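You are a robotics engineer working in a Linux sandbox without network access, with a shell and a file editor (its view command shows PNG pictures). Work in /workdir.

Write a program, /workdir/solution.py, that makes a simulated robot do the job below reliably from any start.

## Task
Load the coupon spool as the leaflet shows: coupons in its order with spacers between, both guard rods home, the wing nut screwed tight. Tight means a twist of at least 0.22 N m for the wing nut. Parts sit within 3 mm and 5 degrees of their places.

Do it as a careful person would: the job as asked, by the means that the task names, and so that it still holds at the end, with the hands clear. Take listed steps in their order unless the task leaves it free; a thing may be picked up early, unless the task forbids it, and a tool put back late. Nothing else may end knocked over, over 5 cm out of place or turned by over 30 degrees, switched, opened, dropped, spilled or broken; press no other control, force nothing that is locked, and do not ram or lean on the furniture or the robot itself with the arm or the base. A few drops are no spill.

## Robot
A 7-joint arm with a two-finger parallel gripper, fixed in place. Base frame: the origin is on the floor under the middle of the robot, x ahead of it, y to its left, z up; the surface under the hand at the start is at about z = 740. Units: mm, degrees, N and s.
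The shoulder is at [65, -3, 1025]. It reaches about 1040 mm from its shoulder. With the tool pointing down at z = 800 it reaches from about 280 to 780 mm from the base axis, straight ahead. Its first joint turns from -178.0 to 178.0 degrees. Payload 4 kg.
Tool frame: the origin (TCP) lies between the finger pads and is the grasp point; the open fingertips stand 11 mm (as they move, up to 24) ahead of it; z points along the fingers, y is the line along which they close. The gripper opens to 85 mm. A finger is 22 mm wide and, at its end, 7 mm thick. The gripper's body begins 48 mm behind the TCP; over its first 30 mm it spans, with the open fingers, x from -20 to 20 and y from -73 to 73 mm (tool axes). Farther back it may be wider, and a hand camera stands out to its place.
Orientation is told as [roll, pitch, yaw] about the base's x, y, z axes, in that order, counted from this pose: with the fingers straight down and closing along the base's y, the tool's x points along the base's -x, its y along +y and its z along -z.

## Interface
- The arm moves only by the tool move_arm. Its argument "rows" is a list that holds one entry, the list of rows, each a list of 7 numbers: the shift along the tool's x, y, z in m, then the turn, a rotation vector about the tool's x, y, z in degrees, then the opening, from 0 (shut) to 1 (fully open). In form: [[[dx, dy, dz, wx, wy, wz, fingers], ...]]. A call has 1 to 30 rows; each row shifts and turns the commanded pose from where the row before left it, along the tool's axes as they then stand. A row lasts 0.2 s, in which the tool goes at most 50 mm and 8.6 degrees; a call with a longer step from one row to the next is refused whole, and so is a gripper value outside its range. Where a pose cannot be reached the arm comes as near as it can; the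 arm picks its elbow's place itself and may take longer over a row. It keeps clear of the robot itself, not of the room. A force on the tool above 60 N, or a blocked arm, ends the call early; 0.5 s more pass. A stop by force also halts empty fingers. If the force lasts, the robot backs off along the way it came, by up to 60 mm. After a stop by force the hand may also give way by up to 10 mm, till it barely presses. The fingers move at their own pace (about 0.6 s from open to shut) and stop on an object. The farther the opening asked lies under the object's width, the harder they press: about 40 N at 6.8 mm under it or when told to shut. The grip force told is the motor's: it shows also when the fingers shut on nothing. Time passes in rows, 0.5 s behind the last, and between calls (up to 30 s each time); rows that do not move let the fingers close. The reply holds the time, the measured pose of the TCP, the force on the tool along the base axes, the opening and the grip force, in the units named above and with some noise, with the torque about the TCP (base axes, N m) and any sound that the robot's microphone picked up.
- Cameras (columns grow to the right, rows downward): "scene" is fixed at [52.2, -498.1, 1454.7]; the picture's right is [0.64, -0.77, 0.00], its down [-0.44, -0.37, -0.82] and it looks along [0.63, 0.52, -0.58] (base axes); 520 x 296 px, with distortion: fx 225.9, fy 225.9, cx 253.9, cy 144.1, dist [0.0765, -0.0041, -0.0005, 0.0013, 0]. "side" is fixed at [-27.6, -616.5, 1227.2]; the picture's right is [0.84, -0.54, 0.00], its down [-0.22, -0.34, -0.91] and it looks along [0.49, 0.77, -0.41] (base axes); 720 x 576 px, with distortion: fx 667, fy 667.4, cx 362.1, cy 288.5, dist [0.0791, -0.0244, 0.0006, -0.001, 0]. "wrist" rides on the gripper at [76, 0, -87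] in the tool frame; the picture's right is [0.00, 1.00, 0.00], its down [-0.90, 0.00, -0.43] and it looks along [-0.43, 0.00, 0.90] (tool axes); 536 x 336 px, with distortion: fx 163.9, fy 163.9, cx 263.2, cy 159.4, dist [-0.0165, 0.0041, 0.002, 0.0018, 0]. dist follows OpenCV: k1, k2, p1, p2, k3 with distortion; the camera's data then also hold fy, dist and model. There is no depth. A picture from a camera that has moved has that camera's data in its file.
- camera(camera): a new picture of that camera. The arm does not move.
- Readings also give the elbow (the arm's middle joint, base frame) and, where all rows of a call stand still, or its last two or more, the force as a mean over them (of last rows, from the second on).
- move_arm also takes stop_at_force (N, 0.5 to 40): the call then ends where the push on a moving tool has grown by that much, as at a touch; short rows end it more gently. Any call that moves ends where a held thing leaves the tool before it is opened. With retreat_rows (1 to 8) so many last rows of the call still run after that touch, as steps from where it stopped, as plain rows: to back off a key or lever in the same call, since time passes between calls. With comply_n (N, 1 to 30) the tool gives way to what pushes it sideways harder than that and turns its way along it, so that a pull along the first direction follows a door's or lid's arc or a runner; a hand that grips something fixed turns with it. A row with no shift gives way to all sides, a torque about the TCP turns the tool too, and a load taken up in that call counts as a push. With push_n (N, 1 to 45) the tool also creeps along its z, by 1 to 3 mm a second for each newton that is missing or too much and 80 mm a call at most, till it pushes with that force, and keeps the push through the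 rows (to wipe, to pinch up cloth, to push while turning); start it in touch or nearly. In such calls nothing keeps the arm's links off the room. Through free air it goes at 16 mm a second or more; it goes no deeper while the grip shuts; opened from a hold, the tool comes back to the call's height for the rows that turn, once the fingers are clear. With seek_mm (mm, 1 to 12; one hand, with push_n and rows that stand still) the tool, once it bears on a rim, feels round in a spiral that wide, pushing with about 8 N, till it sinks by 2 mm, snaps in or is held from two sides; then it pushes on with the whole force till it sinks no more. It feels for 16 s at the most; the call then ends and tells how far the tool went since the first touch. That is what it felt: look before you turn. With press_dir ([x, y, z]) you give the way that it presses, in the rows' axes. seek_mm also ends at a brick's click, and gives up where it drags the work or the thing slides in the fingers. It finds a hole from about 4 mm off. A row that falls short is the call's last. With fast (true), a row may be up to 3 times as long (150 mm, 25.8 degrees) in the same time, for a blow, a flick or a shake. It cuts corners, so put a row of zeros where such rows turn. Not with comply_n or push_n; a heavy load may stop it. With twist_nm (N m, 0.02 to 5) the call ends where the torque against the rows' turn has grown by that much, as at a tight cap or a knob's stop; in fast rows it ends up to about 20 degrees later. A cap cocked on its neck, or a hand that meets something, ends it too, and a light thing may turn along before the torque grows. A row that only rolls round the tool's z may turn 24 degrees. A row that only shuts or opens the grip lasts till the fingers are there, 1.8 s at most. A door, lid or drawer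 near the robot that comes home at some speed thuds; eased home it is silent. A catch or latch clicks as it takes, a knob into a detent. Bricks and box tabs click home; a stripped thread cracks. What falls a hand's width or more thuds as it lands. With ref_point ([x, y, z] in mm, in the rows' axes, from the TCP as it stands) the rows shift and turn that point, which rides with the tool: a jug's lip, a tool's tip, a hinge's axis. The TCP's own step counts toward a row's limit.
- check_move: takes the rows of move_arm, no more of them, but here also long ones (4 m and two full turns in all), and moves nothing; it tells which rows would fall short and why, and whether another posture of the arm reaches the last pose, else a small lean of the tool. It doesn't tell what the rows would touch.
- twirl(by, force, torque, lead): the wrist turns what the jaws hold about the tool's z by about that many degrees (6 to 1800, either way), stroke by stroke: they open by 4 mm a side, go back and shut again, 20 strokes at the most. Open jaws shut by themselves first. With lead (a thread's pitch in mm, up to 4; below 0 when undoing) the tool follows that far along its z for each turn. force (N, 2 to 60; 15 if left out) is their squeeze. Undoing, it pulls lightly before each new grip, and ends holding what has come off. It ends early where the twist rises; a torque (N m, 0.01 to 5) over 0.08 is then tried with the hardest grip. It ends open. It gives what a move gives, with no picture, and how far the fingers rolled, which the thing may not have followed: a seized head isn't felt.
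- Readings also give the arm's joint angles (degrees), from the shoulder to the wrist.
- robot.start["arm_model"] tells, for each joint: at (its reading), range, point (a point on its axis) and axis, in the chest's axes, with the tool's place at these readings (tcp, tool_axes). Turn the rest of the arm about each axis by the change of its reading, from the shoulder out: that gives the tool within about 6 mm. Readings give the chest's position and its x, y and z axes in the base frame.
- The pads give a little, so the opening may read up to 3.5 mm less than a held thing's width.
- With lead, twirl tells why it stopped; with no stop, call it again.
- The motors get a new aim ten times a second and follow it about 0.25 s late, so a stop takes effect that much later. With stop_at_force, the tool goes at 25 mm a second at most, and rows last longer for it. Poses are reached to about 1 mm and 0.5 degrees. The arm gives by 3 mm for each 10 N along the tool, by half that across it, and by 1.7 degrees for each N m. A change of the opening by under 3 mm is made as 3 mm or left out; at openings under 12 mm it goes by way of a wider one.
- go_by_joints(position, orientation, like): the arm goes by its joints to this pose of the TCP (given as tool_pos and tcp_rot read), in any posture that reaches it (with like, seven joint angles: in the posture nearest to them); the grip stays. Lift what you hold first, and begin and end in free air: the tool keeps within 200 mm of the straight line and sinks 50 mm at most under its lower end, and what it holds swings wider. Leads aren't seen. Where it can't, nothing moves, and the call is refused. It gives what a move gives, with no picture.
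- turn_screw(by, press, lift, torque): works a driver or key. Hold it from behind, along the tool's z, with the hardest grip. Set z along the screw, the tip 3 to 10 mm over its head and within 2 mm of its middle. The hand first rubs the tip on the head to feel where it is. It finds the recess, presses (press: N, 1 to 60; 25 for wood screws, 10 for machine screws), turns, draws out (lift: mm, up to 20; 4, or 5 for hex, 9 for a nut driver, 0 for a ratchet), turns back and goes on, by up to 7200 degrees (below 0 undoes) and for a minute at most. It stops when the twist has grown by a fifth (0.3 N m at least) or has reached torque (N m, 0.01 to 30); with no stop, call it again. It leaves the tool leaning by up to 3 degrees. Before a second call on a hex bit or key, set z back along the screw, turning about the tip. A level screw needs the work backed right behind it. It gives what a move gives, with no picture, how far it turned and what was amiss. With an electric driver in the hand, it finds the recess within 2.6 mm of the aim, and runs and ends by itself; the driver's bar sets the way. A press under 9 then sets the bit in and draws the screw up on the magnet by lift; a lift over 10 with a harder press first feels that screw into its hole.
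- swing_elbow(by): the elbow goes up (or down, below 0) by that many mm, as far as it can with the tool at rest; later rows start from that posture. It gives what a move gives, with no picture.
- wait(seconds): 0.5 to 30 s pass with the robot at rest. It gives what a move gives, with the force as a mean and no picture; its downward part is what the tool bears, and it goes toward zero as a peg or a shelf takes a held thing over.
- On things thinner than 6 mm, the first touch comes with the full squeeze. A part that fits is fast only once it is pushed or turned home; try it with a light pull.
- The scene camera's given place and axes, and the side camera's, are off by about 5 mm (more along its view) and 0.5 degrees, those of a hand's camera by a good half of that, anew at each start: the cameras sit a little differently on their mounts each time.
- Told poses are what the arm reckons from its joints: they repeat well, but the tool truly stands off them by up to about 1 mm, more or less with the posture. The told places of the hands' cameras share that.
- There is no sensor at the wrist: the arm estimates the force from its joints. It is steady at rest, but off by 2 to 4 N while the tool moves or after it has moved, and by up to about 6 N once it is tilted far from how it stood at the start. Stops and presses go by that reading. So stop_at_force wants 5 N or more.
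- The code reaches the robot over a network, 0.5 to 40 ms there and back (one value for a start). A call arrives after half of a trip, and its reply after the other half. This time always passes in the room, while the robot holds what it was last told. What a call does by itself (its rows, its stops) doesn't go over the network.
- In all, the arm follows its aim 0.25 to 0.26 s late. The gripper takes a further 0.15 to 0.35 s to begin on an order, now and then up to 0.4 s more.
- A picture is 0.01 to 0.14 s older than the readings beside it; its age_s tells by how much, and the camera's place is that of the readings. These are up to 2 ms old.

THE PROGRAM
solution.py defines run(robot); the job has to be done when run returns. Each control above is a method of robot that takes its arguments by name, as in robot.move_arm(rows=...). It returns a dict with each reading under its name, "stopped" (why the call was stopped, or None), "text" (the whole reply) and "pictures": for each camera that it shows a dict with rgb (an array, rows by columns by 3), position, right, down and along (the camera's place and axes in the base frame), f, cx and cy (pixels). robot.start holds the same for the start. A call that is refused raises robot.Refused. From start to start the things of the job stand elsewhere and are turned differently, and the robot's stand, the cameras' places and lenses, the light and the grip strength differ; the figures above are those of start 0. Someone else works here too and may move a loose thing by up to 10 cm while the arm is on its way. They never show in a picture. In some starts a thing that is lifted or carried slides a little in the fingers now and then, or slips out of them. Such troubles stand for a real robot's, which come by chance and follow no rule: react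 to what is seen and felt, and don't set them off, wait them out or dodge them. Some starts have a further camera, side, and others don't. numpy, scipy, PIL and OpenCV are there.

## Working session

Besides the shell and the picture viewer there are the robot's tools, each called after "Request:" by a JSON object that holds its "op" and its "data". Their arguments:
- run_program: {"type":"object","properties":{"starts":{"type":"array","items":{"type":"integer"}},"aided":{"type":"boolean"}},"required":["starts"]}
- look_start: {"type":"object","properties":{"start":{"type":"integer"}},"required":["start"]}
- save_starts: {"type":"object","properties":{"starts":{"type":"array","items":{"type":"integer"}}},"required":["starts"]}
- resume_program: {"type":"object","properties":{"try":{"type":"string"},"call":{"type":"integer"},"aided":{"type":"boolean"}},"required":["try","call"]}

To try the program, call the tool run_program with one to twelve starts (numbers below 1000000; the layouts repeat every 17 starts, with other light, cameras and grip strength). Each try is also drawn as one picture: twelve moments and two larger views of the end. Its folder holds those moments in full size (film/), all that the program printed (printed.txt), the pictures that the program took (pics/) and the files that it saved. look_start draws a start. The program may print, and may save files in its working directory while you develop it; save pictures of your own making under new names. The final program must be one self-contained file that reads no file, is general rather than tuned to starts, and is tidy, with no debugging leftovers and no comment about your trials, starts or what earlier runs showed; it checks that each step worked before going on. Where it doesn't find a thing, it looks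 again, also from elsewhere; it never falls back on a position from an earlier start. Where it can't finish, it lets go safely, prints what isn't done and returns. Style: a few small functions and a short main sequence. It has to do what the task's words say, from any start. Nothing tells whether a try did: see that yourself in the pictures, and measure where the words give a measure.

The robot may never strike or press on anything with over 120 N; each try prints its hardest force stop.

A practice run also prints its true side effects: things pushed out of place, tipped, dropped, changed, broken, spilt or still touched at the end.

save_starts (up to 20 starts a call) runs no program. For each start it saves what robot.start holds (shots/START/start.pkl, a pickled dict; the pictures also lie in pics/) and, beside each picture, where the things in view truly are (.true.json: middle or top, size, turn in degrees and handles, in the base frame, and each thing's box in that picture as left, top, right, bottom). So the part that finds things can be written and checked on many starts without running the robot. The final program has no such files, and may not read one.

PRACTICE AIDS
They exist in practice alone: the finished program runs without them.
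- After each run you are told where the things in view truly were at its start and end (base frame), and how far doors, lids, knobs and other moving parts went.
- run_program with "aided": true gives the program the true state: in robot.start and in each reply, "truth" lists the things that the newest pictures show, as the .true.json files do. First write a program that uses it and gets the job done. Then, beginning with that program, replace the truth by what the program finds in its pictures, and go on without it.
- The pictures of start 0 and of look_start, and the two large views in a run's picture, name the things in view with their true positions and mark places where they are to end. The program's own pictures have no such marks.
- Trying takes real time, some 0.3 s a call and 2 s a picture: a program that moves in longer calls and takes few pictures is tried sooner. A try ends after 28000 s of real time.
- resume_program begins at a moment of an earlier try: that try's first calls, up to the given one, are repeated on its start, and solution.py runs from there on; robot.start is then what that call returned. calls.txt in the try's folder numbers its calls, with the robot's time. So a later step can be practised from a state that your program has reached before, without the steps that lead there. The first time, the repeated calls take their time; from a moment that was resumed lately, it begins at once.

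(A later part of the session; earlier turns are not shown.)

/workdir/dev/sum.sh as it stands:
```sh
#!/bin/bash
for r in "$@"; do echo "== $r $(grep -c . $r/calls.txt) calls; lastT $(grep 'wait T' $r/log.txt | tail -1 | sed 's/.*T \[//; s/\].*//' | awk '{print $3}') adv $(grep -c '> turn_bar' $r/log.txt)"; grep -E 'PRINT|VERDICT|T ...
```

Request:
{"op": "run_program", "data": {"starts": [180,181,182,183,184,185,186,187,188,189], "aided": true}}

```text
start 180: the program ran to its end; ended at 1128 s after 603 calls; force stops 0; side effects: none; picture: runs/048_start180/film.png
truly, at the start (base frame, mm): spool base middle [417.0, 342.0, 817.0], turned 28.0 degrees; copper disc coupon middle [195.0, 380.0, 764.0], turned 132.0 degrees; spool spacer middle [381.0, 118.0, 747.0], turned 124.0 degrees; scaled disc coupon middle [231.0, 528.0, 764.0], turned 132.0 degrees; spool spacer middle [451.0, 116.0, 747.0], turned 145.0 degrees; brass disc coupon middle [106.0, 415.0, 764.0], turned 132.0 degrees; spool spacer middle [418.0, 74.0, 747.0], turned 136.0 degrees; coated disc coupon middle [257.0, 436.0, 764.0], turned 132.0 degrees; spool spacer middle [497.0, 219.0, 747.0], turned -62.0 degrees; aluminium disc coupon middle [169.0, 472.0, 764.0], turned 132.0 degrees; spool spacer middle [516.0, 177.0, 747.0], turned -128.0 degrees; top bar middle [302.0, 205.0, 745.0], turned 81.0 degrees; guard rod middle [643.0, 221.0, 818.0], turned 98.0 degrees; guard rod middle [651.0, 161.0, 818.0], turned 98.0 degrees; wing nut middle [479.0, 274.0, 752.0], turned 37.0 degrees; coupon peg board middle [197.0, 440.0, 754.0], turned -48.0 degrees
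truly, at the end (base frame, mm): spool base middle [417.0, 342.0, 817.0], turned 28.0 degrees; copper disc coupon middle [417.0, 343.0, 773.0], turned 20.0 degrees; spool spacer middle [417.0, 343.0, 821.0], turned 162.0 degrees; scaled disc coupon middle [417.0, 343.0, 792.0], turned 108.0 degrees; spool spacer middle [451.0, 116.0, 747.0], turned 145.0 degrees; brass disc coupon middle [417.0, 342.0, 811.0], turned 41.0 degrees; spool spacer middle [418.0, 74.0, 747.0], turned 136.0 degrees; coated disc coupon middle [137.0, 436.0, 752.0], turned 127.0 degrees; spool spacer middle [417.0, 343.0, 783.0], turned -96.0 degrees; aluminium disc coupon middle [148.0, 432.0, 757.0], turned 133.0 degrees; spool spacer middle [417.0, 343.0, 802.0], turned -112.0 degrees; top bar middle [302.0, 205.0, 745.0], turned 81.0 degrees; guard rod middle [643.0, 221.0, 818.0], turned 98.0 degrees; guard rod middle [651.0, 161.0, 818.0], turned 98.0 degrees; wing nut middle [479.0, 274.0, 752.0], turned 37.0 degrees; coupon peg board middle [197.0, 440.0, 754.0], turned -48.0 degrees
Trouble with the copper: staged
Trouble with the coated: staged
Trouble with the coated: the aluminium was not gripped squarely
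Trouble with the coated: the aluminium was not gripped squarely
Trouble with the coated: the aluminium was not gripped squarely
Trouble with the coated: the aluminium was not gripped squarely
Trouble with the coated: the aluminium was not gripped squarely
Trouble with the coated: the aluminium was not gripped squarely
Trouble with the coated: the aluminium was not gripped squarely
Trouble with the coated: the aluminium was not gripped squarely
Trouble with the coated: the aluminium was not gripped squarely
Not done: coated, spacer, aluminium, spacer, bar, rod, rod, nut, tightening, rod check; the coated could not be done.

start 181: the program ran to its end; ended at 1192 s after 777 calls; force stops 0; side effects: none; picture: runs/048_start181/film.png
truly, at the start (base frame, mm): spool base middle [384.0, 365.0, 817.0], turned -76.0 degrees; copper disc coupon middle [210.0, 425.0, 764.0], turned 136.0 degrees; spool spacer middle [354.0, 140.0, 747.0], turned 142.0 degrees; scaled disc coupon middle [236.0, 575.0, 764.0], turned 136.0 degrees; spool spacer middle [385.0, 112.0, 747.0], turned 134.0 degrees; brass disc coupon middle [119.0, 454.0, 764.0], turned 136.0 degrees; spool spacer middle [493.0, 92.0, 747.0], turned -62.0 degrees; coated disc coupon middle [269.0, 485.0, 764.0], turned 136.0 degrees; spool spacer middle [403.0, 195.0, 747.0], turned 142.0 degrees; aluminium disc coupon middle [177.0, 514.0, 764.0], turned 136.0 degrees; spool spacer middle [443.0, 118.0, 747.0], turned 140.0 degrees; top bar middle [290.0, 286.0, 745.0], turned 134.0 degrees; guard rod middle [547.0, 173.0, 818.0], turned 141.0 degrees; guard rod middle [594.0, 136.0, 818.0], turned 141.0 degrees; wing nut middle [485.0, 290.0, 752.0], turned 62.0 degrees; rod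 holder middle [569.0, 154.0, 760.0], turned -39.0 degrees
truly, at the end (base frame, mm): spool base middle [383.0, 367.0, 817.0], turned -83.0 degrees; copper disc coupon middle [383.0, 367.0, 773.0], turned 96.0 degrees; spool spacer middle [383.0, 366.0, 801.0], turned -171.0 degrees; scaled disc coupon middle [383.0, 366.0, 792.0], turned 93.0 degrees; spool spacer middle [383.0, 366.0, 820.0], turned 156.0 degrees; brass disc coupon middle [383.0, 367.0, 811.0], turned -84.0 degrees; spool spacer middle [383.0, 366.0, 858.0], turned -29.0 degrees; coated disc coupon middle [382.0, 367.0, 830.0], turned -6.0 degrees; spool spacer middle [383.0, 366.0, 783.0], turned 152.0 degrees; aluminium disc coupon middle [382.0, 366.0, 849.0], turned 64.0 degrees; spool spacer middle [383.0, 367.0, 839.0], turned 174.0 degrees; top bar middle [383.0, 367.0, 870.0], turned 97.0 degrees; guard rod middle [390.0, 307.0, 819.0], turned 152.0 degrees; guard rod middle [375.0, 426.0, 819.0], turned 173.0 degrees; wing nut middle [383.0, 367.0, 887.0], turned -8.0 degrees; leaflet middle [522.0, 581.0, 873.0], turned -32.0 degrees
Trouble with the brass: staged
Trouble with the brass: staged
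Trouble with the brass: the coated was not gripped squarely
The spool is loaded and its nut is tight.

start 182: the program ran to its end; ended at 1600 s after 810 calls; force stops 0; side effects: none; picture: runs/048_start182/film.png
truly, at the start (base frame, mm): spool base middle [501.0, 475.0, 817.0], turned 30.0 degrees; copper disc coupon middle [259.0, 564.0, 764.0], turned 120.0 degrees; spool spacer middle [522.0, 353.0, 747.0], turned -21.0 degrees; scaled disc coupon middle [324.0, 702.0, 764.0], turned 120.0 degrees; spool spacer middle [475.0, 201.0, 747.0], turned 157.0 degrees; brass disc coupon middle [179.0, 617.0, 764.0], turned 120.0 degrees; spool spacer middle [636.0, 204.0, 747.0], turned 149.0 degrees; coated disc coupon middle [331.0, 606.0, 764.0], turned 120.0 degrees; spool spacer middle [457.0, 248.0, 747.0], turned 156.0 degrees; aluminium disc coupon middle [252.0, 659.0, 764.0], turned 120.0 degrees; spool spacer middle [549.0, 234.0, 747.0], turned 154.0 degrees; top bar middle [339.0, 349.0, 745.0], turned 139.0 degrees; guard rod middle [643.0, 356.0, 818.0], turned 109.0 degrees; guard rod middle [662.0, 299.0, 818.0], turned 109.0 degrees; wing nut middle [540.0, 296.0, 752.0], turned 27.0 degrees; coupon peg board middle [273.0, 622.0, 754.0], turned -60.0 degrees
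truly, at the end (base frame, mm): spool base middle [501.0, 475.0, 817.0], turned 30.0 degrees; copper disc coupon middle [501.0, 475.0, 773.0], turned -48.0 degrees; spool spacer middle [501.0, 475.0, 783.0], turned -16.0 degrees; scaled disc coupon middle [501.0, 475.0, 792.0], turned 92.0 degrees; spool spacer middle [475.0, 201.0, 747.0], turned 157.0 degrees; brass disc coupon middle [365.0, 673.0, 752.0], turned 59.0 degrees; spool spacer middle [636.0, 204.0, 747.0], turned 149.0 degrees; coated disc coupon middle [336.0, 612.0, 767.0], turned 121.0 degrees; spool spacer middle [501.0, 474.0, 802.0], turned 132.0 degrees; aluminium disc coupon middle [300.0, 659.0, 752.0], turned 62.0 degrees; spool spacer middle [549.0, 234.0, 747.0], turned 154.0 degrees; top bar middle [339.0, 349.0, 745.0], turned 139.0 degrees; guard rod middle [643.0, 356.0, 818.0], turned 109.0 degrees; guard rod middle [662.0, 299.0, 818.0], turned 109.0 degrees; wing nut middle [540.0, 296.0, 752.0], turned 27.0 degrees; coupon peg board middle [273.0, 622.0, 754.0], turned -60.0 degrees
Trouble with the copper: staged
Trouble with the copper: the copper was not gripped squarely
Trouble with the copper: the copper was not gripped squarely
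Trouble with the copper: the copper was not gripped squarely
Trouble with the copper: the copper was not gripped squarely
Trouble with the copper: the copper was not gripped squarely
Trouble with the copper: the copper was not gripped squarely
Trouble with the brass: staged
Trouble with the brass: the brass was not gripped squarely
Trouble with the brass: the brass was not gripped squarely
Trouble with the brass: the brass was not gripped squarely
Trouble with the brass: the brass was not gripped squarely
Trouble with the brass: the brass was not gripped squarely
Trouble with the brass: the brass was not gripped squarely
Trouble with the brass: the brass was not gripped squarely
Trouble with the brass: the brass was not gripped squarely
Trouble with the brass: the brass was not gripped squarely
Not done: brass, spacer, coated, spacer, aluminium, spacer, bar, rod, rod, nut, tightening, rod check; the brass could not be done.

start 183: the program ran to its end; ended at 1186 s after 576 calls; force stops 0; side effects: none; picture: runs/048_start183/film.png
truly, at the start (base frame, mm): spool base middle [523.0, -38.0, 817.0], turned 126.0 degrees; copper disc coupon middle [402.0, 147.0, 764.0], turned 108.0 degrees; spool spacer middle [443.0, -162.0, 747.0], turned -92.0 degrees; scaled disc coupon middle [497.0, 267.0, 764.0], turned 108.0 degrees; spool spacer middle [255.0, -169.0, 747.0], turned 92.0 degrees; brass disc coupon middle [336.0, 216.0, 764.0], turned 108.0 degrees; spool spacer middle [281.0, -222.0, 747.0], turned 57.0 degrees; coated disc coupon middle [482.0, 172.0, 764.0], turned 108.0 degrees; spool spacer middle [370.0, -164.0, 747.0], turned 128.0 degrees; aluminium disc coupon middle [416.0, 241.0, 764.0], turned 108.0 degrees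; spool spacer middle [448.0, -217.0, 747.0], turned 165.0 degrees; top bar middle [318.0, -53.0, 745.0], turned 73.0 degrees; guard rod middle [611.0, -290.0, 818.0], turned 53.0 degrees; guard rod middle [574.0, -338.0, 818.0], turned 53.0 degrees; wing nut middle [539.0, -222.0, 752.0], turned 5.0 degrees; rod holder middle [592.0, -312.0, 760.0], turned -127.0 degrees
truly, at the end (base frame, mm): spool base middle [523.0, -38.0, 817.0], turned 126.0 degrees; copper disc coupon middle [523.0, -38.0, 773.0], turned -14.0 degrees; spool spacer middle [523.0, -38.0, 783.0], turned -67.0 degrees; scaled disc coupon middle [524.0, -37.0, 792.0], turned -7.0 degrees; spool spacer middle [255.0, -169.0, 747.0], turned 92.0 degrees; brass disc coupon middle [523.0, -38.0, 811.0], turned 51.0 degrees; spool spacer middle [281.0, -222.0, 747.0], turned 57.0 degrees; coated disc coupon middle [482.0, 154.0, 775.0], turned -163.0 degrees; spool spacer middle [523.0, -37.0, 821.0], turned 143.0 degrees; aluminium disc coupon middle [386.0, -236.0, 742.0], turned 144.0 degrees; spool spacer middle [523.0, -38.0, 802.0], turned -173.0 degrees; top bar middle [318.0, -53.0, 745.0], turned 73.0 degrees; guard rod middle [611.0, -290.0, 818.0], turned 53.0 degrees; guard rod middle [574.0, -338.0, 818.0], turned 53.0 degrees; wing nut middle [539.0, -222.0, 752.0], turned 5.0 degrees; leaflet middle [802.0, 38.0, 873.0], turned -87.0 degrees
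Trouble with the copper: staged
Trouble with the scaled: staged
Trouble with the coated: the coated was not found
Trouble with the coated: the coated was not found
Trouble with the coated: the coated was not found
Trouble with the coated: the aluminium was not gripped squarely
Trouble with the coated: the coated was not found
Trouble with the coated: the coated was not found
Trouble with the coated: the coated was not found
Trouble with the coated: the coated was not found
Trouble with the coated: the coated was not found
Trouble with the coated: the coated was not found
Not done: coated, spacer, aluminium, spacer, bar, rod, rod, nut, tightening, rod check; the coated could not be done.

start 184: the program ran to its end; ended at 1025 s after 703 calls; force stops 0; side effects: none; picture: runs/048_start184/film.png
truly, at the start (base frame, mm): spool base middle [420.0, 415.0, 817.0], turned 119.0 degrees; copper disc coupon middle [259.0, 515.0, 764.0], turned 143.0 degrees; spool spacer middle [379.0, 243.0, 747.0], turned 103.0 degrees; scaled disc coupon middle [267.0, 668.0, 764.0], turned 143.0 degrees; spool spacer middle [378.0, 175.0, 747.0], turned -54.0 degrees; brass disc coupon middle [165.0, 534.0, 764.0], turned 143.0 degrees; spool spacer middle [602.0, 103.0, 747.0], turned 126.0 degrees; coated disc coupon middle [310.0, 582.0, 764.0], turned 143.0 degrees; spool spacer middle [419.0, 191.0, 747.0], turned -133.0 degrees; aluminium disc coupon middle [216.0, 601.0, 764.0], turned 143.0 degrees; spool spacer middle [623.0, 175.0, 747.0], turned 150.0 degrees; top bar middle [154.0, 378.0, 745.0], turned 141.0 degrees; guard rod middle [684.0, 319.0, 818.0], turned 115.0 degrees; guard rod middle [710.0, 264.0, 818.0], turned 115.0 degrees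; wing nut middle [560.0, 230.0, 749.0], turned -173.0 degrees; coupon peg board middle [250.0, 575.0, 754.0], turned -37.0 degrees
truly, at the end (base frame, mm): spool base middle [421.0, 415.0, 817.0], turned 110.0 degrees; copper disc coupon middle [421.0, 415.0, 773.0], turned 37.0 degrees; spool spacer middle [421.0, 415.0, 783.0], turned 96.0 degrees; scaled disc coupon middle [421.0, 416.0, 792.0], turned 95.0 degrees; spool spacer middle [422.0, 414.0, 820.0], turned -55.0 degrees; brass disc coupon middle [422.0, 414.0, 811.0], turned 90.0 degrees; spool spacer middle [421.0, 415.0, 858.0], turned 145.0 degrees; coated disc coupon middle [421.0, 415.0, 830.0], turned 117.0 degrees; spool spacer middle [421.0, 415.0, 801.0], turned -128.0 degrees; aluminium disc coupon middle [421.0, 415.0, 849.0], turned 86.0 degrees; spool spacer middle [422.0, 415.0, 839.0], turned 167.0 degrees; top bar middle [421.0, 415.0, 870.0], turned 110.0 degrees; guard rod middle [442.0, 359.0, 819.0], turned 128.0 degrees; guard rod middle [400.0, 471.0, 819.0], turned 139.0 degrees; wing nut middle [421.0, 415.0, 887.0], turned 78.0 degrees; coupon peg board middle [250.0, 575.0, 754.0], turned -37.0 degrees
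Trouble with the copper: staged
The spool is loaded and its nut is tight.

start 185: the program ran to its end; ended at 1466 s after 926 calls; force stops 0; side effects: none; picture: runs/048_start185/film.png
truly, at the start (base frame, mm): spool base middle [471.0, 432.0, 817.0], turned 23.0 degrees; copper disc coupon middle [247.0, 532.0, 764.0], turned 114.0 degrees; spool spacer middle [394.0, 155.0, 747.0], turned 103.0 degrees; scaled disc coupon middle [327.0, 662.0, 764.0], turned 114.0 degrees; spool spacer middle [488.0, 122.0, 747.0], turned 141.0 degrees; brass disc coupon middle [174.0, 593.0, 764.0], turned 114.0 degrees; spool spacer middle [566.0, 210.0, 747.0], turned 89.0 degrees; coated disc coupon middle [324.0, 566.0, 764.0], turned 114.0 degrees; spool spacer middle [465.0, 212.0, 747.0], turned 153.0 degrees; aluminium disc coupon middle [250.0, 627.0, 764.0], turned 114.0 degrees; spool spacer middle [580.0, 132.0, 747.0], turned 159.0 degrees; top bar middle [328.0, 295.0, 745.0], turned -87.0 degrees; guard rod middle [702.0, 280.0, 818.0], turned 96.0 degrees; guard rod middle [708.0, 221.0, 818.0], turned 96.0 degrees; wing nut middle [496.0, 270.0, 749.0], turned -137.0 degrees; rod holder middle [704.0, 251.0, 760.0], turned -84.0 degrees
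truly, at the end (base frame, mm): spool base middle [471.0, 432.0, 817.0], turned 23.0 degrees; copper disc coupon middle [471.0, 432.0, 773.0], turned -168.0 degrees; spool spacer middle [471.0, 432.0, 820.0], turned 122.0 degrees; scaled disc coupon middle [471.0, 432.0, 792.0], turned 50.0 degrees; spool spacer middle [471.0, 433.0, 839.0], turned 176.0 degrees; brass disc coupon middle [471.0, 431.0, 811.0], turned 87.0 degrees; spool spacer middle [471.0, 431.0, 802.0], turned 125.0 degrees; coated disc coupon middle [471.0, 432.0, 830.0], turned 56.0 degrees; spool spacer middle [471.0, 432.0, 783.0], turned 169.0 degrees; aluminium disc coupon middle [471.0, 432.0, 849.0], turned -137.0 degrees; spool spacer middle [471.0, 432.0, 858.0], turned -164.0 degrees; top bar middle [471.0, 432.0, 870.0], turned -158.0 degrees; guard rod middle [527.0, 454.0, 819.0], turned 113.0 degrees; guard rod middle [415.0, 410.0, 819.0], turned 128.0 degrees; wing nut middle [471.0, 432.0, 887.0], turned 94.0 degrees; coupon peg board middle [268.0, 588.0, 754.0], turned -66.0 degrees
Trouble with the copper: staged
Trouble with the copper: the copper was not gripped squarely
Trouble with the scaled: staged
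Trouble with the aluminium: the aluminium was not gripped squarely
Trouble with the aluminium: the aluminium was not gripped squarely
Trouble with the aluminium: the aluminium was not gripped squarely
The spool is loaded and its nut is tight.

start 186: the program ran to its end; ended at 1433 s after 875 calls; force stops 0; side effects: none; picture: runs/048_start186/film.png
truly, at the start (base frame, mm): spool base middle [447.0, 522.0, 817.0], turned -70.0 degrees; copper disc coupon middle [229.0, 570.0, 764.0], turned 139.0 degrees; spool spacer middle [427.0, 308.0, 747.0], turned 164.0 degrees; scaled disc coupon middle [246.0, 721.0, 764.0], turned 139.0 degrees; spool spacer middle [418.0, 186.0, 747.0], turned 146.0 degrees; brass disc coupon middle [136.0, 594.0, 764.0], turned 139.0 degrees; spool spacer middle [589.0, 134.0, 747.0], turned 143.0 degrees; coated disc coupon middle [283.0, 633.0, 764.0], turned 139.0 degrees; spool spacer middle [328.0, 249.0, 747.0], turned 138.0 degrees; aluminium disc coupon middle [191.0, 658.0, 764.0], turned 139.0 degrees; spool spacer middle [481.0, 336.0, 747.0], turned 128.0 degrees; top bar middle [341.0, 397.0, 745.0], turned -156.0 degrees; guard rod middle [597.0, 306.0, 818.0], turned 164.0 degrees; guard rod middle [654.0, 289.0, 818.0], turned 164.0 degrees; wing nut middle [578.0, 419.0, 752.0], turned 36.0 degrees; rod holder middle [624.0, 297.0, 760.0], turned -16.0 degrees
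truly, at the end (base frame, mm): spool base middle [483.0, 470.0, 817.0], turned -81.0 degrees; copper disc coupon middle [482.0, 470.0, 773.0], turned 71.0 degrees; spool spacer middle [482.0, 470.0, 801.0], turned 151.0 degrees; scaled disc coupon middle [483.0, 469.0, 792.0], turned 121.0 degrees; spool spacer middle [482.0, 470.0, 839.0], turned 157.0 degrees; brass disc coupon middle [483.0, 470.0, 811.0], turned 95.0 degrees; spool spacer middle [482.0, 470.0, 858.0], turned 163.0 degrees; coated disc coupon middle [483.0, 470.0, 830.0], turned 101.0 degrees; spool spacer middle [483.0, 470.0, 820.0], turned 129.0 degrees; aluminium disc coupon middle [482.0, 470.0, 849.0], turned -154.0 degrees; spool spacer middle [483.0, 470.0, 783.0], turned 128.0 degrees; top bar middle [482.0, 470.0, 870.0], turned -71.0 degrees; guard rod middle [498.0, 412.0, 820.0], turned -156.0 degrees; guard rod middle [467.0, 528.0, 820.0], turned 179.0 degrees; wing nut middle [483.0, 470.0, 887.0], turned 174.0 degrees; leaflet middle [644.0, 648.0, 873.0], turned -37.0 degrees
Trouble with the copper: the pictures of the base do not agree
Trouble with the copper: staged
Trouble with the copper: the aluminium is not where it was
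Trouble with the copper: staged
Trouble with the copper: the copper was not found
Trouble with the copper: the copper was not gripped squarely
The spool is loaded and its nut is tight.

start 187: the program ran to its end; ended at 1233 s after 792 calls; force stops 0; side effects: none; picture: runs/048_start187/film.png
truly, at the start (base frame, mm): spool base middle [475.0, 111.0, 817.0], turned -95.0 degrees; copper disc coupon middle [442.0, 294.0, 764.0], turned 98.0 degrees; spool spacer middle [302.0, 62.0, 747.0], turned 104.0 degrees; scaled disc coupon middle [554.0, 397.0, 764.0], turned 98.0 degrees; spool spacer middle [364.0, 30.0, 747.0], turned 80.0 degrees; brass disc coupon middle [388.0, 373.0, 764.0], turned 98.0 degrees; spool spacer middle [283.0, -127.0, 747.0], turned 113.0 degrees; coated disc coupon middle [525.0, 305.0, 764.0], turned 98.0 degrees; spool spacer middle [288.0, -57.0, 747.0], turned 94.0 degrees; aluminium disc coupon middle [471.0, 385.0, 764.0], turned 98.0 degrees; spool spacer middle [424.0, -128.0, 747.0], turned -120.0 degrees; top bar middle [572.0, 23.0, 745.0], turned -94.0 degrees; guard rod middle [499.0, -121.0, 818.0], turned 80.0 degrees; guard rod middle [489.0, -180.0, 818.0], turned 80.0 degrees; wing nut middle [425.0, -26.0, 752.0], turned -6.0 degrees; coupon peg board middle [477.0, 342.0, 754.0], turned -82.0 degrees
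truly, at the end (base frame, mm): spool base middle [474.0, 111.0, 817.0], turned -97.0 degrees; copper disc coupon middle [475.0, 111.0, 773.0], turned 36.0 degrees; spool spacer middle [474.0, 110.0, 801.0], turned 96.0 degrees; scaled disc coupon middle [475.0, 111.0, 792.0], turned 70.0 degrees; spool spacer middle [474.0, 110.0, 783.0], turned 104.0 degrees; brass disc coupon middle [475.0, 110.0, 811.0], turned 94.0 degrees; spool spacer middle [474.0, 110.0, 858.0], turned 32.0 degrees; coated disc coupon middle [475.0, 111.0, 830.0], turned 41.0 degrees; spool spacer middle [474.0, 111.0, 839.0], turned 116.0 degrees; aluminium disc coupon middle [474.0, 111.0, 849.0], turned 121.0 degrees; spool spacer middle [474.0, 110.0, 820.0], turned 46.0 degrees; top bar middle [474.0, 111.0, 870.0], turned -98.0 degrees; guard rod middle [466.0, 51.0, 819.0], turned 72.0 degrees; guard rod middle [482.0, 170.0, 819.0], turned 124.0 degrees; wing nut middle [474.0, 111.0, 887.0], turned -51.0 degrees; coupon peg board middle [477.0, 341.0, 754.0], turned -82.0 degrees
Trouble with the copper: staged
Trouble with the brass: staged
Trouble with the aluminium: there is no way to grip the aluminium
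Trouble with the spacer: the part slipped out of the fingers
The spool is loaded and its nut is tight.

start 188: the program ran to its end; ended at 930 s after 645 calls; force stops 0; side effects: none; picture: runs/048_start188/film.png
truly, at the start (base frame, mm): spool base middle [468.0, 369.0, 817.0], turned 54.0 degrees; copper disc coupon middle [305.0, 532.0, 764.0], turned 104.0 degrees; spool spacer middle [487.0, 127.0, 747.0], turned 100.0 degrees; scaled disc coupon middle [406.0, 647.0, 764.0], turned 104.0 degrees; spool spacer middle [614.0, 225.0, 747.0], turned 105.0 degrees; brass disc coupon middle [243.0, 605.0, 764.0], turned 104.0 degrees; spool spacer middle [701.0, 122.0, 747.0], turned 148.0 degrees; coated disc coupon middle [387.0, 553.0, 764.0], turned 104.0 degrees; spool spacer middle [649.0, 277.0, 747.0], turned 143.0 degrees; aluminium disc coupon middle [325.0, 626.0, 764.0], turned 104.0 degrees; spool spacer middle [560.0, 279.0, 747.0], turned 159.0 degrees; top bar middle [381.0, 254.0, 745.0], turned 135.0 degrees; guard rod middle [754.0, 272.0, 818.0], turned 108.0 degrees; guard rod middle [772.0, 215.0, 818.0], turned 108.0 degrees; wing nut middle [576.0, 357.0, 752.0], turned 26.0 degrees; coupon peg board middle [335.0, 585.0, 754.0], turned -76.0 degrees
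truly, at the end (base frame, mm): spool base middle [469.0, 368.0, 817.0], turned 49.0 degrees; copper disc coupon middle [469.0, 368.0, 773.0], turned 78.0 degrees; spool spacer middle [469.0, 368.0, 839.0], turned 120.0 degrees; scaled disc coupon middle [470.0, 368.0, 792.0], turned 72.0 degrees; spool spacer middle [469.0, 368.0, 820.0], turned 118.0 degrees; brass disc coupon middle [470.0, 368.0, 811.0], turned 60.0 degrees; spool spacer middle [469.0, 368.0, 858.0], turned 165.0 degrees; coated disc coupon middle [470.0, 369.0, 830.0], turned 75.0 degrees; spool spacer middle [469.0, 369.0, 801.0], turned 150.0 degrees; aluminium disc coupon middle [469.0, 369.0, 849.0], turned 76.0 degrees; spool spacer middle [470.0, 369.0, 783.0], turned 121.0 degrees; top bar middle [470.0, 368.0, 870.0], turned -131.0 degrees; guard rod middle [430.0, 324.0, 819.0], turned 125.0 degrees; guard rod middle [509.0, 413.0, 819.0], turned 122.0 degrees; wing nut middle [469.0, 368.0, 887.0], turned -11.0 degrees; leaflet middle [754.0, 590.0, 873.0], turned -46.0 degrees
Trouble with the spacer: the spacer is not where it was
The spool is loaded and its nut is tight.

start 189: the program ran to its end; ended at 952 s after 442 calls; force stops 0; side effects: cs scaled on the floor; picture: runs/048_start189/film.png
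truly, at the start (base frame, mm): spool base middle [634.0, 19.0, 817.0], turned 166.0 degrees; copper disc coupon middle [565.0, 293.0, 764.0], turned 82.0 degrees; spool spacer middle [445.0, -60.0, 747.0], turned -13.0 degrees; scaled disc coupon middle [701.0, 362.0, 764.0], turned 82.0 degrees; spool spacer middle [493.0, -72.0, 747.0], turned 102.0 degrees; brass disc coupon middle [534.0, 384.0, 764.0], turned 82.0 degrees; spool spacer middle [590.0, -254.0, 747.0], turned 104.0 degrees; coated disc coupon middle [648.0, 282.0, 764.0], turned 82.0 degrees; spool spacer middle [536.0, -114.0, 747.0], turned 85.0 degrees; aluminium disc coupon middle [618.0, 373.0, 764.0], turned 82.0 degrees; spool spacer middle [606.0, -168.0, 747.0], turned 115.0 degrees; top bar middle [445.0, 79.0, 745.0], turned 99.0 degrees; guard rod middle [710.0, -198.0, 818.0], turned 90.0 degrees; guard rod middle [710.0, -258.0, 818.0], turned 90.0 degrees; wing nut middle [646.0, -107.0, 752.0], turned 6.0 degrees; coupon peg board middle [612.0, 330.0, 754.0], turned -98.0 degrees
truly, at the end (base frame, mm): 
Trouble with the copper: staged
Trouble with the scaled: staged
Trouble with the scaled: the scaled was not found
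Trouble with the scaled: the scaled was not found
Trouble with the scaled: the scaled was not found
Trouble with the scaled: the scaled was not found
Trouble with the scaled: the scaled was not found
Trouble with the scaled: the scaled was not found
Trouble with the scaled: the scaled was not found
Trouble with the scaled: the scaled was not found
Trouble with the scaled: the scaled was not found
Not done: scaled, spacer, brass, spacer, coated, spacer, aluminium, spacer, bar, rod, rod, nut, tightening, rod check; the scaled could not be done.
```

```bash
cd /workdir; dev/sum.sh runs/048_* | grep -E '==|VERDICT' | cut -c1-170; L=runs/048_start186/log.txt; n=$(grep -n '> tighten' $L | head -1 | cut -d: -f1); tail -n +$n $L | grep -E '  q (bar|base|rod)|wait|> |< ' | tail -75 | cut -c1-140
```

```text
== runs/048_start180 603 calls; lastT -0.04 adv 0
[603] VERDICT cop773 spa783 sca792 spa802 bra811 spa821 base [417.0, 342.0, 817.0] 28.0
== runs/048_start181 777 calls; lastT 0.98 adv 2
[777] VERDICT cop773 spa783 sca792 spa801 bra811t180 spa820 coa830 spa839 alu849t180 spa858 bar870y0 nut887 rod819/0.5 rod819/0.9 base [383.0, 367.0, 817.0] -83.0
== runs/048_start182 810 calls; lastT -0.12 adv 0
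[810] VERDICT cop773 spa783 sca792 spa802 base [501.0, 475.0, 817.0] 30.0
== runs/048_start183 576 calls; lastT -0.17 adv 0
[576] VERDICT cop773 spa783 sca792 spa802 bra811 spa821 base [523.0, -38.0, 817.0] 126.0
== runs/048_start184 703 calls; lastT 0.54 adv 2
[703] VERDICT cop773 spa783 sca792 spa801 bra811 spa820 coa830 spa839 alu849 spa858 bar870y0 nut887 rod819/0.6 rod819/0.6 base [421.0, 415.0, 817.0] 110.0
== runs/048_start185 926 calls; lastT 0.75 adv 3
[926] VERDICT cop773 spa783 sca792 spa802 bra811 spa820 coa830 spa839 alu849t180 spa858 bar870y-1 nut887 rod819/1.6 rod819/1.6 base [471.0, 432.0, 817.0] 23.0
== runs/048_start186 875 calls; lastT 0.6 adv 1
[875] VERDICT cop773 spa783 sca792 spa801 bra811 spa820 coa830 spa839 alu849 spa858 bar870y10 nut887 rod820/5.8t5 rod820/6.7t5 base [483.0, 470.0, 817.0] -81.0
== runs/048_start187 792 calls; lastT 0.77 adv 1
[792] VERDICT cop773 spa783 sca792 spa801 bra811 spa820 coa830 spa839 alu849 spa858 bar870y-1 nut887 rod819/0.8 rod819/0.9 base [474.0, 111.0, 817.0] -97.0
== runs/048_start188 645 calls; lastT 0.67 adv 1
[645] VERDICT cop773 spa783 sca792 spa801 bra811 spa820 coa830 spa839 alu849 spa858 bar870y0 nut887 rod819/1.3 rod819/0.7 base [469.0, 368.0, 817.0] 49.0
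== runs/048_start189 442 calls; lastT 0.0 adv 0
[809]     wait T [-0.2, -0.1, -0.07] F [2.4, 1.5, 1.5]
[810]   q bar 0.83 at [484.43 467.08 865.48] tilt 0.0 yaw -70.1 err [-0.57  0.08 -0.51] true tilt 0 yaw -70.0 
[810]   q base 0.80 at [484.17 467.46 739.98] tilt 0.0 yaw -69.2 err [0.18 0.45 6.73] true tilt 0 yaw -69.0 
[812]     wait T [0.35, 0.05, 0.04] F [1.6, -0.8, 3.1]
[813]   q bar 0.80 at [484.06 467.19 865.48] tilt 0.0 yaw -70.5 err [-0.94  0.19 -0.51] true tilt 0 yaw -71.0 
[813]   q base 0.80 at [483.69 467.82 739.98] tilt 0.0 yaw -69.3 err [-0.3   0.81  6.73] true tilt 0 yaw -69.0 
[815]     wait T [0.26, 0.06, 0.07] F [0.3, -1.8, 0.0]
[816]   q bar 0.77 at [484.48 467.12 865.48] tilt 0.0 yaw -70.6 err [-0.51  0.11 -0.51] true tilt 0 yaw -71.0 
[816]   q base 0.78 at [483.98 467.5  739.98] tilt 0.0 yaw -69.4 err [-0.    0.49  6.73] true tilt 0 yaw -69.0 
[818]     wait T [0.18, -0.19, -0.02] F [-1.1, -1.0, 1.3]
[819]   q bar 0.78 at [484.31 467.13 865.48] tilt 0.0 yaw -70.9 err [-0.69  0.13 -0.51] true tilt 0 yaw -71.0 
[819]   q base 0.83 at [483.81 467.46 739.98] tilt 0.0 yaw -69.2 err [-0.18  0.45  6.73] true tilt 0 yaw -69.0 
[819] < stroke False
[821]   q bar 0.82 at [484.58 467.18 865.48] tilt 0.0 yaw -70.9 err [-0.41  0.18 -0.51] true tilt 0 yaw -71.0 
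[821]   q base 0.71 at [484.18 467.33 739.98] tilt 0.0 yaw -69.2 err [0.19 0.32 6.73] true tilt 0 yaw -69.0 
[821] > turn_bar 2.5
[828]   q bar 0.79 at [483.68 468.21 865.48] tilt 0.0 yaw -56.5 err [-0.32  1.2  -0.51] true tilt 0 yaw -57.0 
[828]   q base 0.87 at [484.9  468.02 739.98] tilt 0.0 yaw -69.3 err [0.91 1.01 6.73] true tilt 0 yaw -69.0 
[830] > stroke nut bar
[832]     wait T [0.23, 0.02, 0.09] F [-1.0, -2.4, 1.0]
[833]   q bar 0.79 at [484.06 467.99 865.48] tilt 0.0 yaw -56.9 err [0.06 0.99 0.49] true tilt 0 yaw -57.0 
[833]   q base 0.85 at [485.01 468.07 739.98] tilt 0.0 yaw -69.0 err [1.02 1.06 6.73] true tilt 0 yaw -69.0 
[835]     wait T [0.25, 0.06, -0.12] F [0.0, -2.5, 1.2]
[836]   q bar 0.85 at [483.99 468.   865.48] tilt 0.0 yaw -56.8 err [-0.01  0.99  0.49] true tilt 0 yaw -57.0 
[836]   q base 0.80 at [484.13 467.69 739.98] tilt 0.0 yaw -69.3 err [0.13 0.68 6.73] true tilt 0 yaw -69.0 
[838]     wait T [0.26, 0.02, -0.29] F [-1.1, -1.3, 0.3]
[839]   q bar 0.72 at [484.2  468.   865.48] tilt 0.0 yaw -56.6 err [0.2  1.   0.49] true tilt 0 yaw -57.0 
[839]   q base 0.91 at [484.27 467.67 739.98] tilt 0.0 yaw -69.3 err [0.27 0.67 6.73] true tilt 0 yaw -69.0 
[841]     wait T [-0.03, -0.22, -0.14] F [-2.3, -0.5, 1.9]
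[842]   q bar 0.76 at [484.1  467.67 865.48] tilt 0.0 yaw -56.9 err [0.1  0.67 0.49] true tilt 0 yaw -57.0 
[842]   q base 0.87 at [484.41 467.63 739.98] tilt 0.0 yaw -69.3 err [0.42 0.63 6.73] true tilt 0 yaw -69.0 
[844]     wait T [-0.04, -0.23, 0.19] F [-1.2, -0.7, -0.8]
[845]   q bar 0.78 at [484.02 467.57 865.48] tilt 0.0 yaw -57.1 err [0.02 0.57 0.49] true tilt 0 yaw -57.0 
[845]   q base 0.87 at [484.23 467.66 739.98] tilt 0.0 yaw -69.3 err [0.24 0.66 6.73] true tilt 0 yaw -69.0 
[847]     wait T [0.25, -0.17, 0.15] F [0.4, -1.5, 0.3]
[848]   q bar 0.75 at [484.26 467.23 865.48] tilt 0.0 yaw -57.4 err [0.26 0.23 0.49] true tilt 0 yaw -57.0 
[848]   q base 0.89 at [484.37 467.64 739.98] tilt 0.0 yaw -69.2 err [0.38 0.63 6.73] true tilt 0 yaw -69.0 
[850]     wait T [0.11, -0.29, 0.17] F [1.7, -1.0, 0.9]
[851]   q bar 0.65 at [483.83 467.25 865.48] tilt 0.0 yaw -57.6 err [-0.17  0.25  0.49] true tilt 0 yaw -58.0 
[851]   q bar 0.65 at [483.82 467.26 865.48] tilt 0.0 yaw -57.6 err [-0.18  0.26  0.49] true tilt 0 yaw -58.0 
[851]   q base 0.88 at [484.12 467.62 739.98] tilt 0.0 yaw -69.3 err [0.13 0.62 6.73] true tilt 0 yaw -69.0 
[853]     wait T [0.09, -0.32, 0.09] F [1.9, -0.9, -0.7]
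[854]   q bar 0.67 at [483.89 467.19 865.48] tilt 0.0 yaw -57.8 err [-0.11  0.19  0.49] true tilt 0 yaw -58.0 
[854]   q bar 0.66 at [483.9  467.18 865.48] tilt 0.0 yaw -57.8 err [-0.1   0.18  0.49] true tilt 0 yaw -58.0 
[854]   q base 0.83 at [484.11 467.87 739.98] tilt 0.0 yaw -69.3 err [0.11 0.86 6.73] true tilt 0 yaw -69.0 
[856]     wait T [0.2, -0.14, 0.26] F [2.4, 0.5, 0.5]
[857]   q bar 0.63 at [483.8  467.27 865.48] tilt 0.0 yaw -58.3 err [-0.2   0.27  0.49] true tilt 0 yaw -58.0 
[857]   q bar 0.63 at [483.8  467.28 865.48] tilt 0.0 yaw -58.3 err [-0.2   0.28  0.49] true tilt 0 yaw -58.0 
[857]   q base 0.84 at [484.08 467.62 739.98] tilt 0.0 yaw -69.4 err [0.08 0.61 6.73] true tilt 0 yaw -69.0 
[859]     wait T [0.21, -0.03, 0.24] F [2.1, -0.6, 0.9]
[860]   q bar 0.72 at [483.67 466.77 865.47] tilt 0.0 yaw -58.8 err [-0.33 -0.23  0.48] true tilt 0 yaw -59.0 
[860]   q base 0.81 at [483.87 467.58 739.98] tilt 0.0 yaw -69.5 err [-0.13  0.58  6.73] true tilt 0 yaw -70.0 
[862]     wait T [-0.06, -0.2, 0.4] F [-0.9, -3.4, 0.6]
[863]   q bar 0.73 at [483.74 466.87 865.47] tilt 0.0 yaw -59.5 err [-0.25 -0.13  0.48] true tilt 0 yaw -59.0 
[863]   q base 0.76 at [483.86 467.31 739.98] tilt 0.0 yaw -69.5 err [-0.13  0.31  6.73] true tilt 0 yaw -70.0 
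[865]     wait T [0.26, -0.31, 0.6] F [-2.7, 3.8, -1.0]
[866]   q bar 0.75 at [482.15 469.85 865.47] tilt 0.0 yaw -70.8 err [ 0.15 -0.15  0.48] true tilt 0 yaw -71.0 
[866]   q base 0.83 at [482.35 470.27 739.98] tilt 0.0 yaw -81.1 err [-0.65  0.26  6.73] true tilt 0 yaw -81.0 
[866] < stroke True
[868] > check_rods rod check False
[869]   q bar 0.62 at [482.13 469.82 865.47] tilt 0.0 yaw -71.0 err [ 0.13 -0.18  0.48] true tilt 0 yaw -71.0 
[869]   q bar 0.62 at [482.13 469.82 865.48] tilt 0.0 yaw -71.0 err [ 0.13 -0.18  0.49] true tilt 0 yaw -71.0 
[869]   q base 0.83 at [482.15 470.52 739.98] tilt 0.0 yaw -81.1 err [-0.85  0.51  6.73] true tilt 0 yaw -81.0 
[869] > confirm rod 0.42
[871]   q bar 0.67 at [482.56 469.92 865.47] tilt 0.0 yaw -70.7 err [ 0.56 -0.08  0.48] true tilt 0 yaw -71.0 
[871]   q bar 0.67 at [482.59 469.92 865.48] tilt 0.0 yaw -70.7 err [ 0.59 -0.08  0.49] true tilt 0 yaw -71.0 
[871]   q base 0.81 at [482.41 470.44 739.98] tilt 0.0 yaw -81.3 err [-0.58  0.43  6.73] true tilt 0 yaw -81.0 
[871]   q rod 0.96 at [501.94 412.61 875.46] tilt 5.3 yaw -77.6 err [-1.15 -0.74 -1.29] true tilt 5 yaw -156.0 
[871] < confirm True
[871] > confirm rod 0.42
[873]   q bar 0.69 at [482.63 470.43 865.47] tilt 0.0 yaw -70.6 err [0.63 0.43 0.48] true tilt 0 yaw -71.0 
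[873]   q bar 0.69 at [482.64 470.43 865.48] tilt 0.0 yaw -70.6 err [0.64 0.43 0.49] true tilt 0 yaw -71.0 
[873]   q base 0.91 at [482.95 470.23 739.98] tilt 0.0 yaw -81.1 err [-0.04  0.22  6.73] true tilt 0 yaw -81.0 
[873]   q rod 0.91 at [462.43 525.99 875.48] tilt 5.4 yaw -83.2 err [ 0.69 -1.02 -1.27] true tilt 5 yaw 179.0 
[873] < confirm True
```

```bash
cd /workdir; for r in 180 182; do grep -B6 'not gripped squarely' runs/048_start$r/log.txt | grep -vE '^--' | cut -c1-170 | head -29; echo; done
```

```text
[245]     mv 5  [139.1, 443.5, 810.3] [0.0, -0.2, -149.1] F [0.5, -0.2, 2.0] T 0.11 w 64.3 0.1 j [87, 37, 12, 104, -11, 40, -39] t 437.9 
[246]   q aluminium 0.70 at [140.14 443.7  756.95] tilt 6.4 yaw 2.6 err [-0.09  0.85  2.44] true tilt 180 yaw 141.0 
[247]     mv 2  [139.5, 444.3, 806.8] [0.0, -0.2, -147.6] F [2.0, 1.3, 0.7] T 0.04 w 64.3 0.1 j [87, 37, 11, 104, -10, 40, -38] t 438.9 
[248]     mv 7 {'stop_at_force': 7} [139.9, 444.2, 778.8] [0.0, -0.2, -147.7] F [1.8, -1.2, 1.4] T 0.03 w 64.3 0.0 j [86, 40, 10, 105, -11, 36, -37] t 440.9 
[249]     mv 1  [139.8, 445.6, 782.1] [0.0, -0.1, -147.6] F [1.7, -0.2, 5.8] T 0.05 w 40.8 0.8 j [86, 40, 10, 105, -11, 36, -37] t 442.2 
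[250]     mv 1  [139.8, 445.4, 782.2] [0.1, -0.2, -147.6] F [1.4, -1.2, -0.5] T 0.1 w 64.3 0.1 j [86, 40, 10, 105, -11, 36, -37] t 443.7 
[250] PRINT Trouble with the coated: the aluminium was not gripped squarely
[291]     mv 5  [140.4, 441.4, 810.7] [-0.1, -0.3, 28.4] F [1.8, 0.0, -0.2] T -0.05 w 64.3 0.1 j [65, 39, -23, 104, 22, 42, 109] t 519.1 
[292]   q aluminium 0.45 at [140.7  441.71 757.15] tilt 5.5 yaw -6.7 err [-0.5   0.84  2.65] true tilt 180 yaw 141.0 
[293]     mv 2  [139.7, 441.3, 806.8] [-0.1, 0.2, 23.3] F [2.6, -1.5, 0.4] T -0.06 w 64.3 0.2 j [65, 39, -22, 104, 21, 41, 105] t 520.1 
[294]     mv 7 {'stop_at_force': 7} [140.6, 442.0, 779.1] [-0.1, 0.2, 23.3] F [1.8, -0.9, 0.3] T 0.21 w 64.3 0.0 j [66, 42, -20, 105, 22, 37, 104] t 522.1 
[295]     mv 1  [140.4, 443.1, 782.3] [-0.1, 0.0, 23.3] F [1.8, -0.6, 5.0] T 0.16 w 40.8 0.4 j [66, 42, -20, 104, 22, 38, 104] t 523.4 
[296]     mv 1  [140.2, 442.9, 782.4] [-0.2, 0.2, 23.3] F [2.0, -0.5, -1.0] T 0.08 w 64.3 0.0 j [66, 42, -20, 104, 22, 38, 104] t 525.1 
[296] PRINT Trouble with the coated: the aluminium was not gripped squarely
[334]     mv 5  [141.4, 439.6, 810.3] [0.0, -0.1, 44.7] F [1.1, 0.4, 0.3] T 0.09 w 64.3 0.0 j [67, 38, -18, 104, 17, 40, 130] t 599.1 
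[335]   q aluminium 0.59 at [141.57 439.61 757.07] tilt 5.3 yaw -8.1 err [-0.59  0.78  2.57] true tilt 180 yaw 141.0 
[336]     mv 2  [141.1, 439.6, 806.9] [0.1, -0.1, 36.6] F [2.4, -1.4, 0.9] T 0.12 w 64.3 0.1 j [69, 38, -16, 104, 15, 40, 123] t 600.2 
[337]     mv 7 {'stop_at_force': 7} [141.3, 439.7, 778.5] [0.0, -0.1, 36.7] F [1.4, -1.0, 2.1] T 0.11 w 64.3 0.0 j [70, 41, -14, 105, 16, 35, 123] t 602.1 
[338]     mv 1  [141.3, 441.4, 782.4] [-0.1, -0.3, 36.7] F [2.1, 0.4, 4.9] T -0.06 w 40.3 0.8 j [70, 41, -14, 105, 16, 36, 123] t 603.9 
[339]     mv 1  [141.3, 441.6, 782.5] [-0.1, -0.1, 36.7] F [1.5, -0.3, -1.5] T 0.02 w 64.1 0.0 j [70, 41, -14, 105, 16, 36, 123] t 605.7 
[339] PRINT Trouble with the coated: the aluminium was not gripped squarely
[377]     mv 5  [143.7, 438.0, 811.5] [-0.1, -0.1, -149.5] F [1.0, -1.0, 0.2] T 0.07 w 64.1 0.2 j [80, 36, 1, 105, -1, 39, -47] t 684.3 
[378]   q aluminium 0.77 at [144.46 438.11 757.48] tilt 5.4 yaw 4.3 err [0.23 1.16 2.98] true tilt 180 yaw 139.0 
[379]     mv 2  [144.3, 438.6, 808.2] [0.0, -0.1, -145.7] F [0.9, -0.3, 0.0] T -0.07 w 64.1 0.0 j [79, 36, 0, 105, 0, 39, -44] t 685.4 
[380]     mv 7 {'stop_at_force': 7} [144.0, 438.0, 779.1] [0.0, -0.1, -145.7] F [0.9, -2.0, 0.8] T 0.08 w 64.1 0.2 j [79, 40, 0, 106, 0, 34, -44] t 687.3 
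[381]     mv 1  [144.3, 439.1, 782.1] [0.0, 0.0, -145.7] F [2.1, 0.0, 5.6] T -0.17 w 40.3 0.9 j [79, 40, 0, 106, 0, 35, -44] t 688.4 
[382]     mv 1  [144.2, 438.9, 782.2] [0.1, -0.1, -145.7] F [1.2, 0.2, 0.2] T -0.09 w 64.3 0.0 j [79, 40, 0, 106, 0, 35, -44] t 690.0 
[382] PRINT Trouble with the coated: the aluminium was not gripped squarely
[419]     mv 5  [145.3, 434.9, 810.6] [-0.1, -0.2, 44.5] F [-0.3, -0.4, 1.2] T 0.07 w 64.3 0.1 j [72, 36, -10, 105, 10, 39, 137] t 765.5 

[79]     mv 5  [372.0, 648.7, 806.0] [0.0, 7.9, -105.0] F [-0.2, 0.4, 0.0] T -0.02 w 64.4 0.1 j [60, 65, -11, 43, 10, 65, 7] t 180.9 
[80]   q copper 0.88 at [373.01 650.98 750.  ] tilt 0.0 yaw -0.5 err [ 1.01 -1.02  0.51] true tilt 0 yaw 118.0 
[81]     mv 2  [372.2, 648.0, 801.2] [0.0, 7.9, -105.5] F [0.5, 0.5, 1.1] T 0.03 w 64.4 0.1 j [60, 65, -11, 44, 10, 64, 7] t 182.0 
[82]     mv 7 {'stop_at_force': 7} [372.1, 648.3, 773.8] [0.0, 7.9, -105.5] F [0.7, 1.6, 0.2] T 0.08 w 64.4 0.1 j [60, 67, -11, 45, 10, 61, 7] t 183.9 
[83]     mv 1  [372.8, 649.3, 777.9] [0.0, 8.2, -105.5] F [0.1, 0.1, 3.1] T 0.15 w 38.1 1.3 j [60, 66, -11, 45, 10, 61, 7] t 185.1 
[84]     mv 1  [372.8, 649.2, 777.7] [0.0, 8.2, -105.5] F [0.3, 1.2, -1.9] T 0.08 w 64.1 0.2 j [60, 66, -11, 45, 10, 61, 7] t 186.4 
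[84] PRINT Trouble with the copper: the copper was not gripped squarely
[121]     mv 5  [371.2, 651.7, 806.1] [-0.1, 8.1, -164.6] F [-0.7, 1.3, -0.1] T -0.13 w 64.1 0.0 j [72, 68, 19, 37, -12, 72, -47] t 268.6 
[122]   q copper 0.95 at [373.92 652.16 750.  ] tilt 0.0 yaw 1.9 err [-0.08 -0.84  0.51] true tilt 0 yaw 118.0 
[123]     mv 2  [371.2, 651.5, 801.5] [0.0, 8.0, -163.2] F [-1.1, 1.9, 1.6] T -0.03 w 64.1 0.0 j [72, 68, 19, 37, -12, 71, -45] t 269.7 
[124]     mv 7 {'stop_at_force': 7} [371.2, 651.6, 774.2] [-0.1, 8.1, -163.2] F [-1.0, 1.4, -0.3] T -0.04 w 64.1 0.1 j [72, 70, 19, 39, -12, 68, -45] t 271.6 
[125]     mv 1  [371.6, 653.0, 777.7] [-0.2, 8.2, -163.2] F [-0.8, 1.9, 2.3] T -0.08 w 40.0 0.1 j [72, 69, 19, 38, -12, 68, -45] t 272.9 
[126]     mv 1  [371.0, 651.5, 773.6] [-0.1, 8.2, -163.2] F [-0.3, 1.8, -1.2] T -0.03 w 64.1 0.0 j [72, 69, 19, 39, -12, 68, -45] t 274.1 
[126] PRINT Trouble with the copper: the copper was not gripped squarely
[164]     mv 5  [372.9, 643.5, 806.3] [0.1, 7.8, -135.0] F [0.0, 0.5, -1.5] T -0.1 w 64.1 0.0 j [70, 64, 14, 45, -11, 65, -15] t 354.8 
[165]   q copper 0.81 at [374.56 644.48 750.  ] tilt 0.0 yaw -0.4 err [ 0.56 -1.52  0.51] true tilt 0 yaw 121.0 
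[166]     mv 2  [372.3, 642.4, 801.8] [0.1, 7.9, -135.5] F [-0.9, 1.4, -0.4] T -0.02 w 64.1 0.0 j [70, 64, 14, 46, -11, 64, -16] t 355.9 
[167]     mv 7 {'stop_at_force': 7} [372.6, 642.7, 773.7] [0.0, 7.9, -135.5] F [-1.2, 1.0, 0.5] T 0.01 w 64.1 0.0 j [70, 66, 14, 47, -11, 61, -16] t 357.8 
[168]     mv 1  [372.9, 644.0, 777.5] [0.0, 8.1, -135.5] F [-0.8, 0.3, 3.6] T -0.08 w 40.0 0.0 j [70, 66, 14, 46, -11, 61, -16] t 359.0 
[169]     mv 1  [372.8, 643.7, 777.5] [0.0, 8.0, -135.5] F [-1.0, 0.0, -0.8] T -0.06 w 64.1 0.0 j [70, 66, 14, 46, -11, 61, -16] t 360.5 
[169] PRINT Trouble with the copper: the copper was not gripped squarely
[208]     mv 5  [372.7, 645.6, 805.5] [0.0, -8.1, 14.9] F [-0.6, 2.0, -0.9] T -0.07 w 64.1 0.1 j [63, 68, -15, 38, 21, 72, 121] t 442.1 
[209]   q copper 0.99 at [375.62 646.78 750.  ] tilt 0.0 yaw -0.8 err [ 0.62 -0.22  0.51] true tilt 0 yaw 121.0 
[210]     mv 2  [372.7, 645.8, 801.8] [0.0, -8.1, 14.4] F [-0.2, 2.6, -0.2] T 0.1 w 64.1 0.0 j [63, 68, -15, 38, 21, 71, 120] t 443.1 
[211]     mv 7 {'stop_at_force': 7} [373.2, 646.4, 773.5] [0.0, -8.1, 14.4] F [-0.8, 1.9, 1.2] T 0.04 w 64.1 0.1 j [63, 70, -14, 39, 22, 68, 120] t 445.1 
[212]     mv 1  [374.0, 647.8, 777.7] [0.2, -8.3, 14.4] F [-1.1, 2.1, 3.4] T -0.05 w 40.0 0.0 j [63, 69, -14, 39, 22, 69, 120] t 446.2 
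[213]     mv 1  [373.8, 647.5, 777.8] [0.1, -8.2, 14.4] F [-1.7, 1.7, -0.6] T 0.0 w 64.1 0.0 j [63, 69, -14, 39, 22, 69, 120] t 447.7 
[213] PRINT Trouble with the copper: the copper was not gripped squarely
[250]     mv 5  [374.5, 645.8, 805.3] [-0.1, -7.8, 45.6] F [1.1, 0.8, -1.1] T -0.06 w 64.1 0.1 j [60, 65, -15, 43, 18, 66, 153] t 530.4 
```

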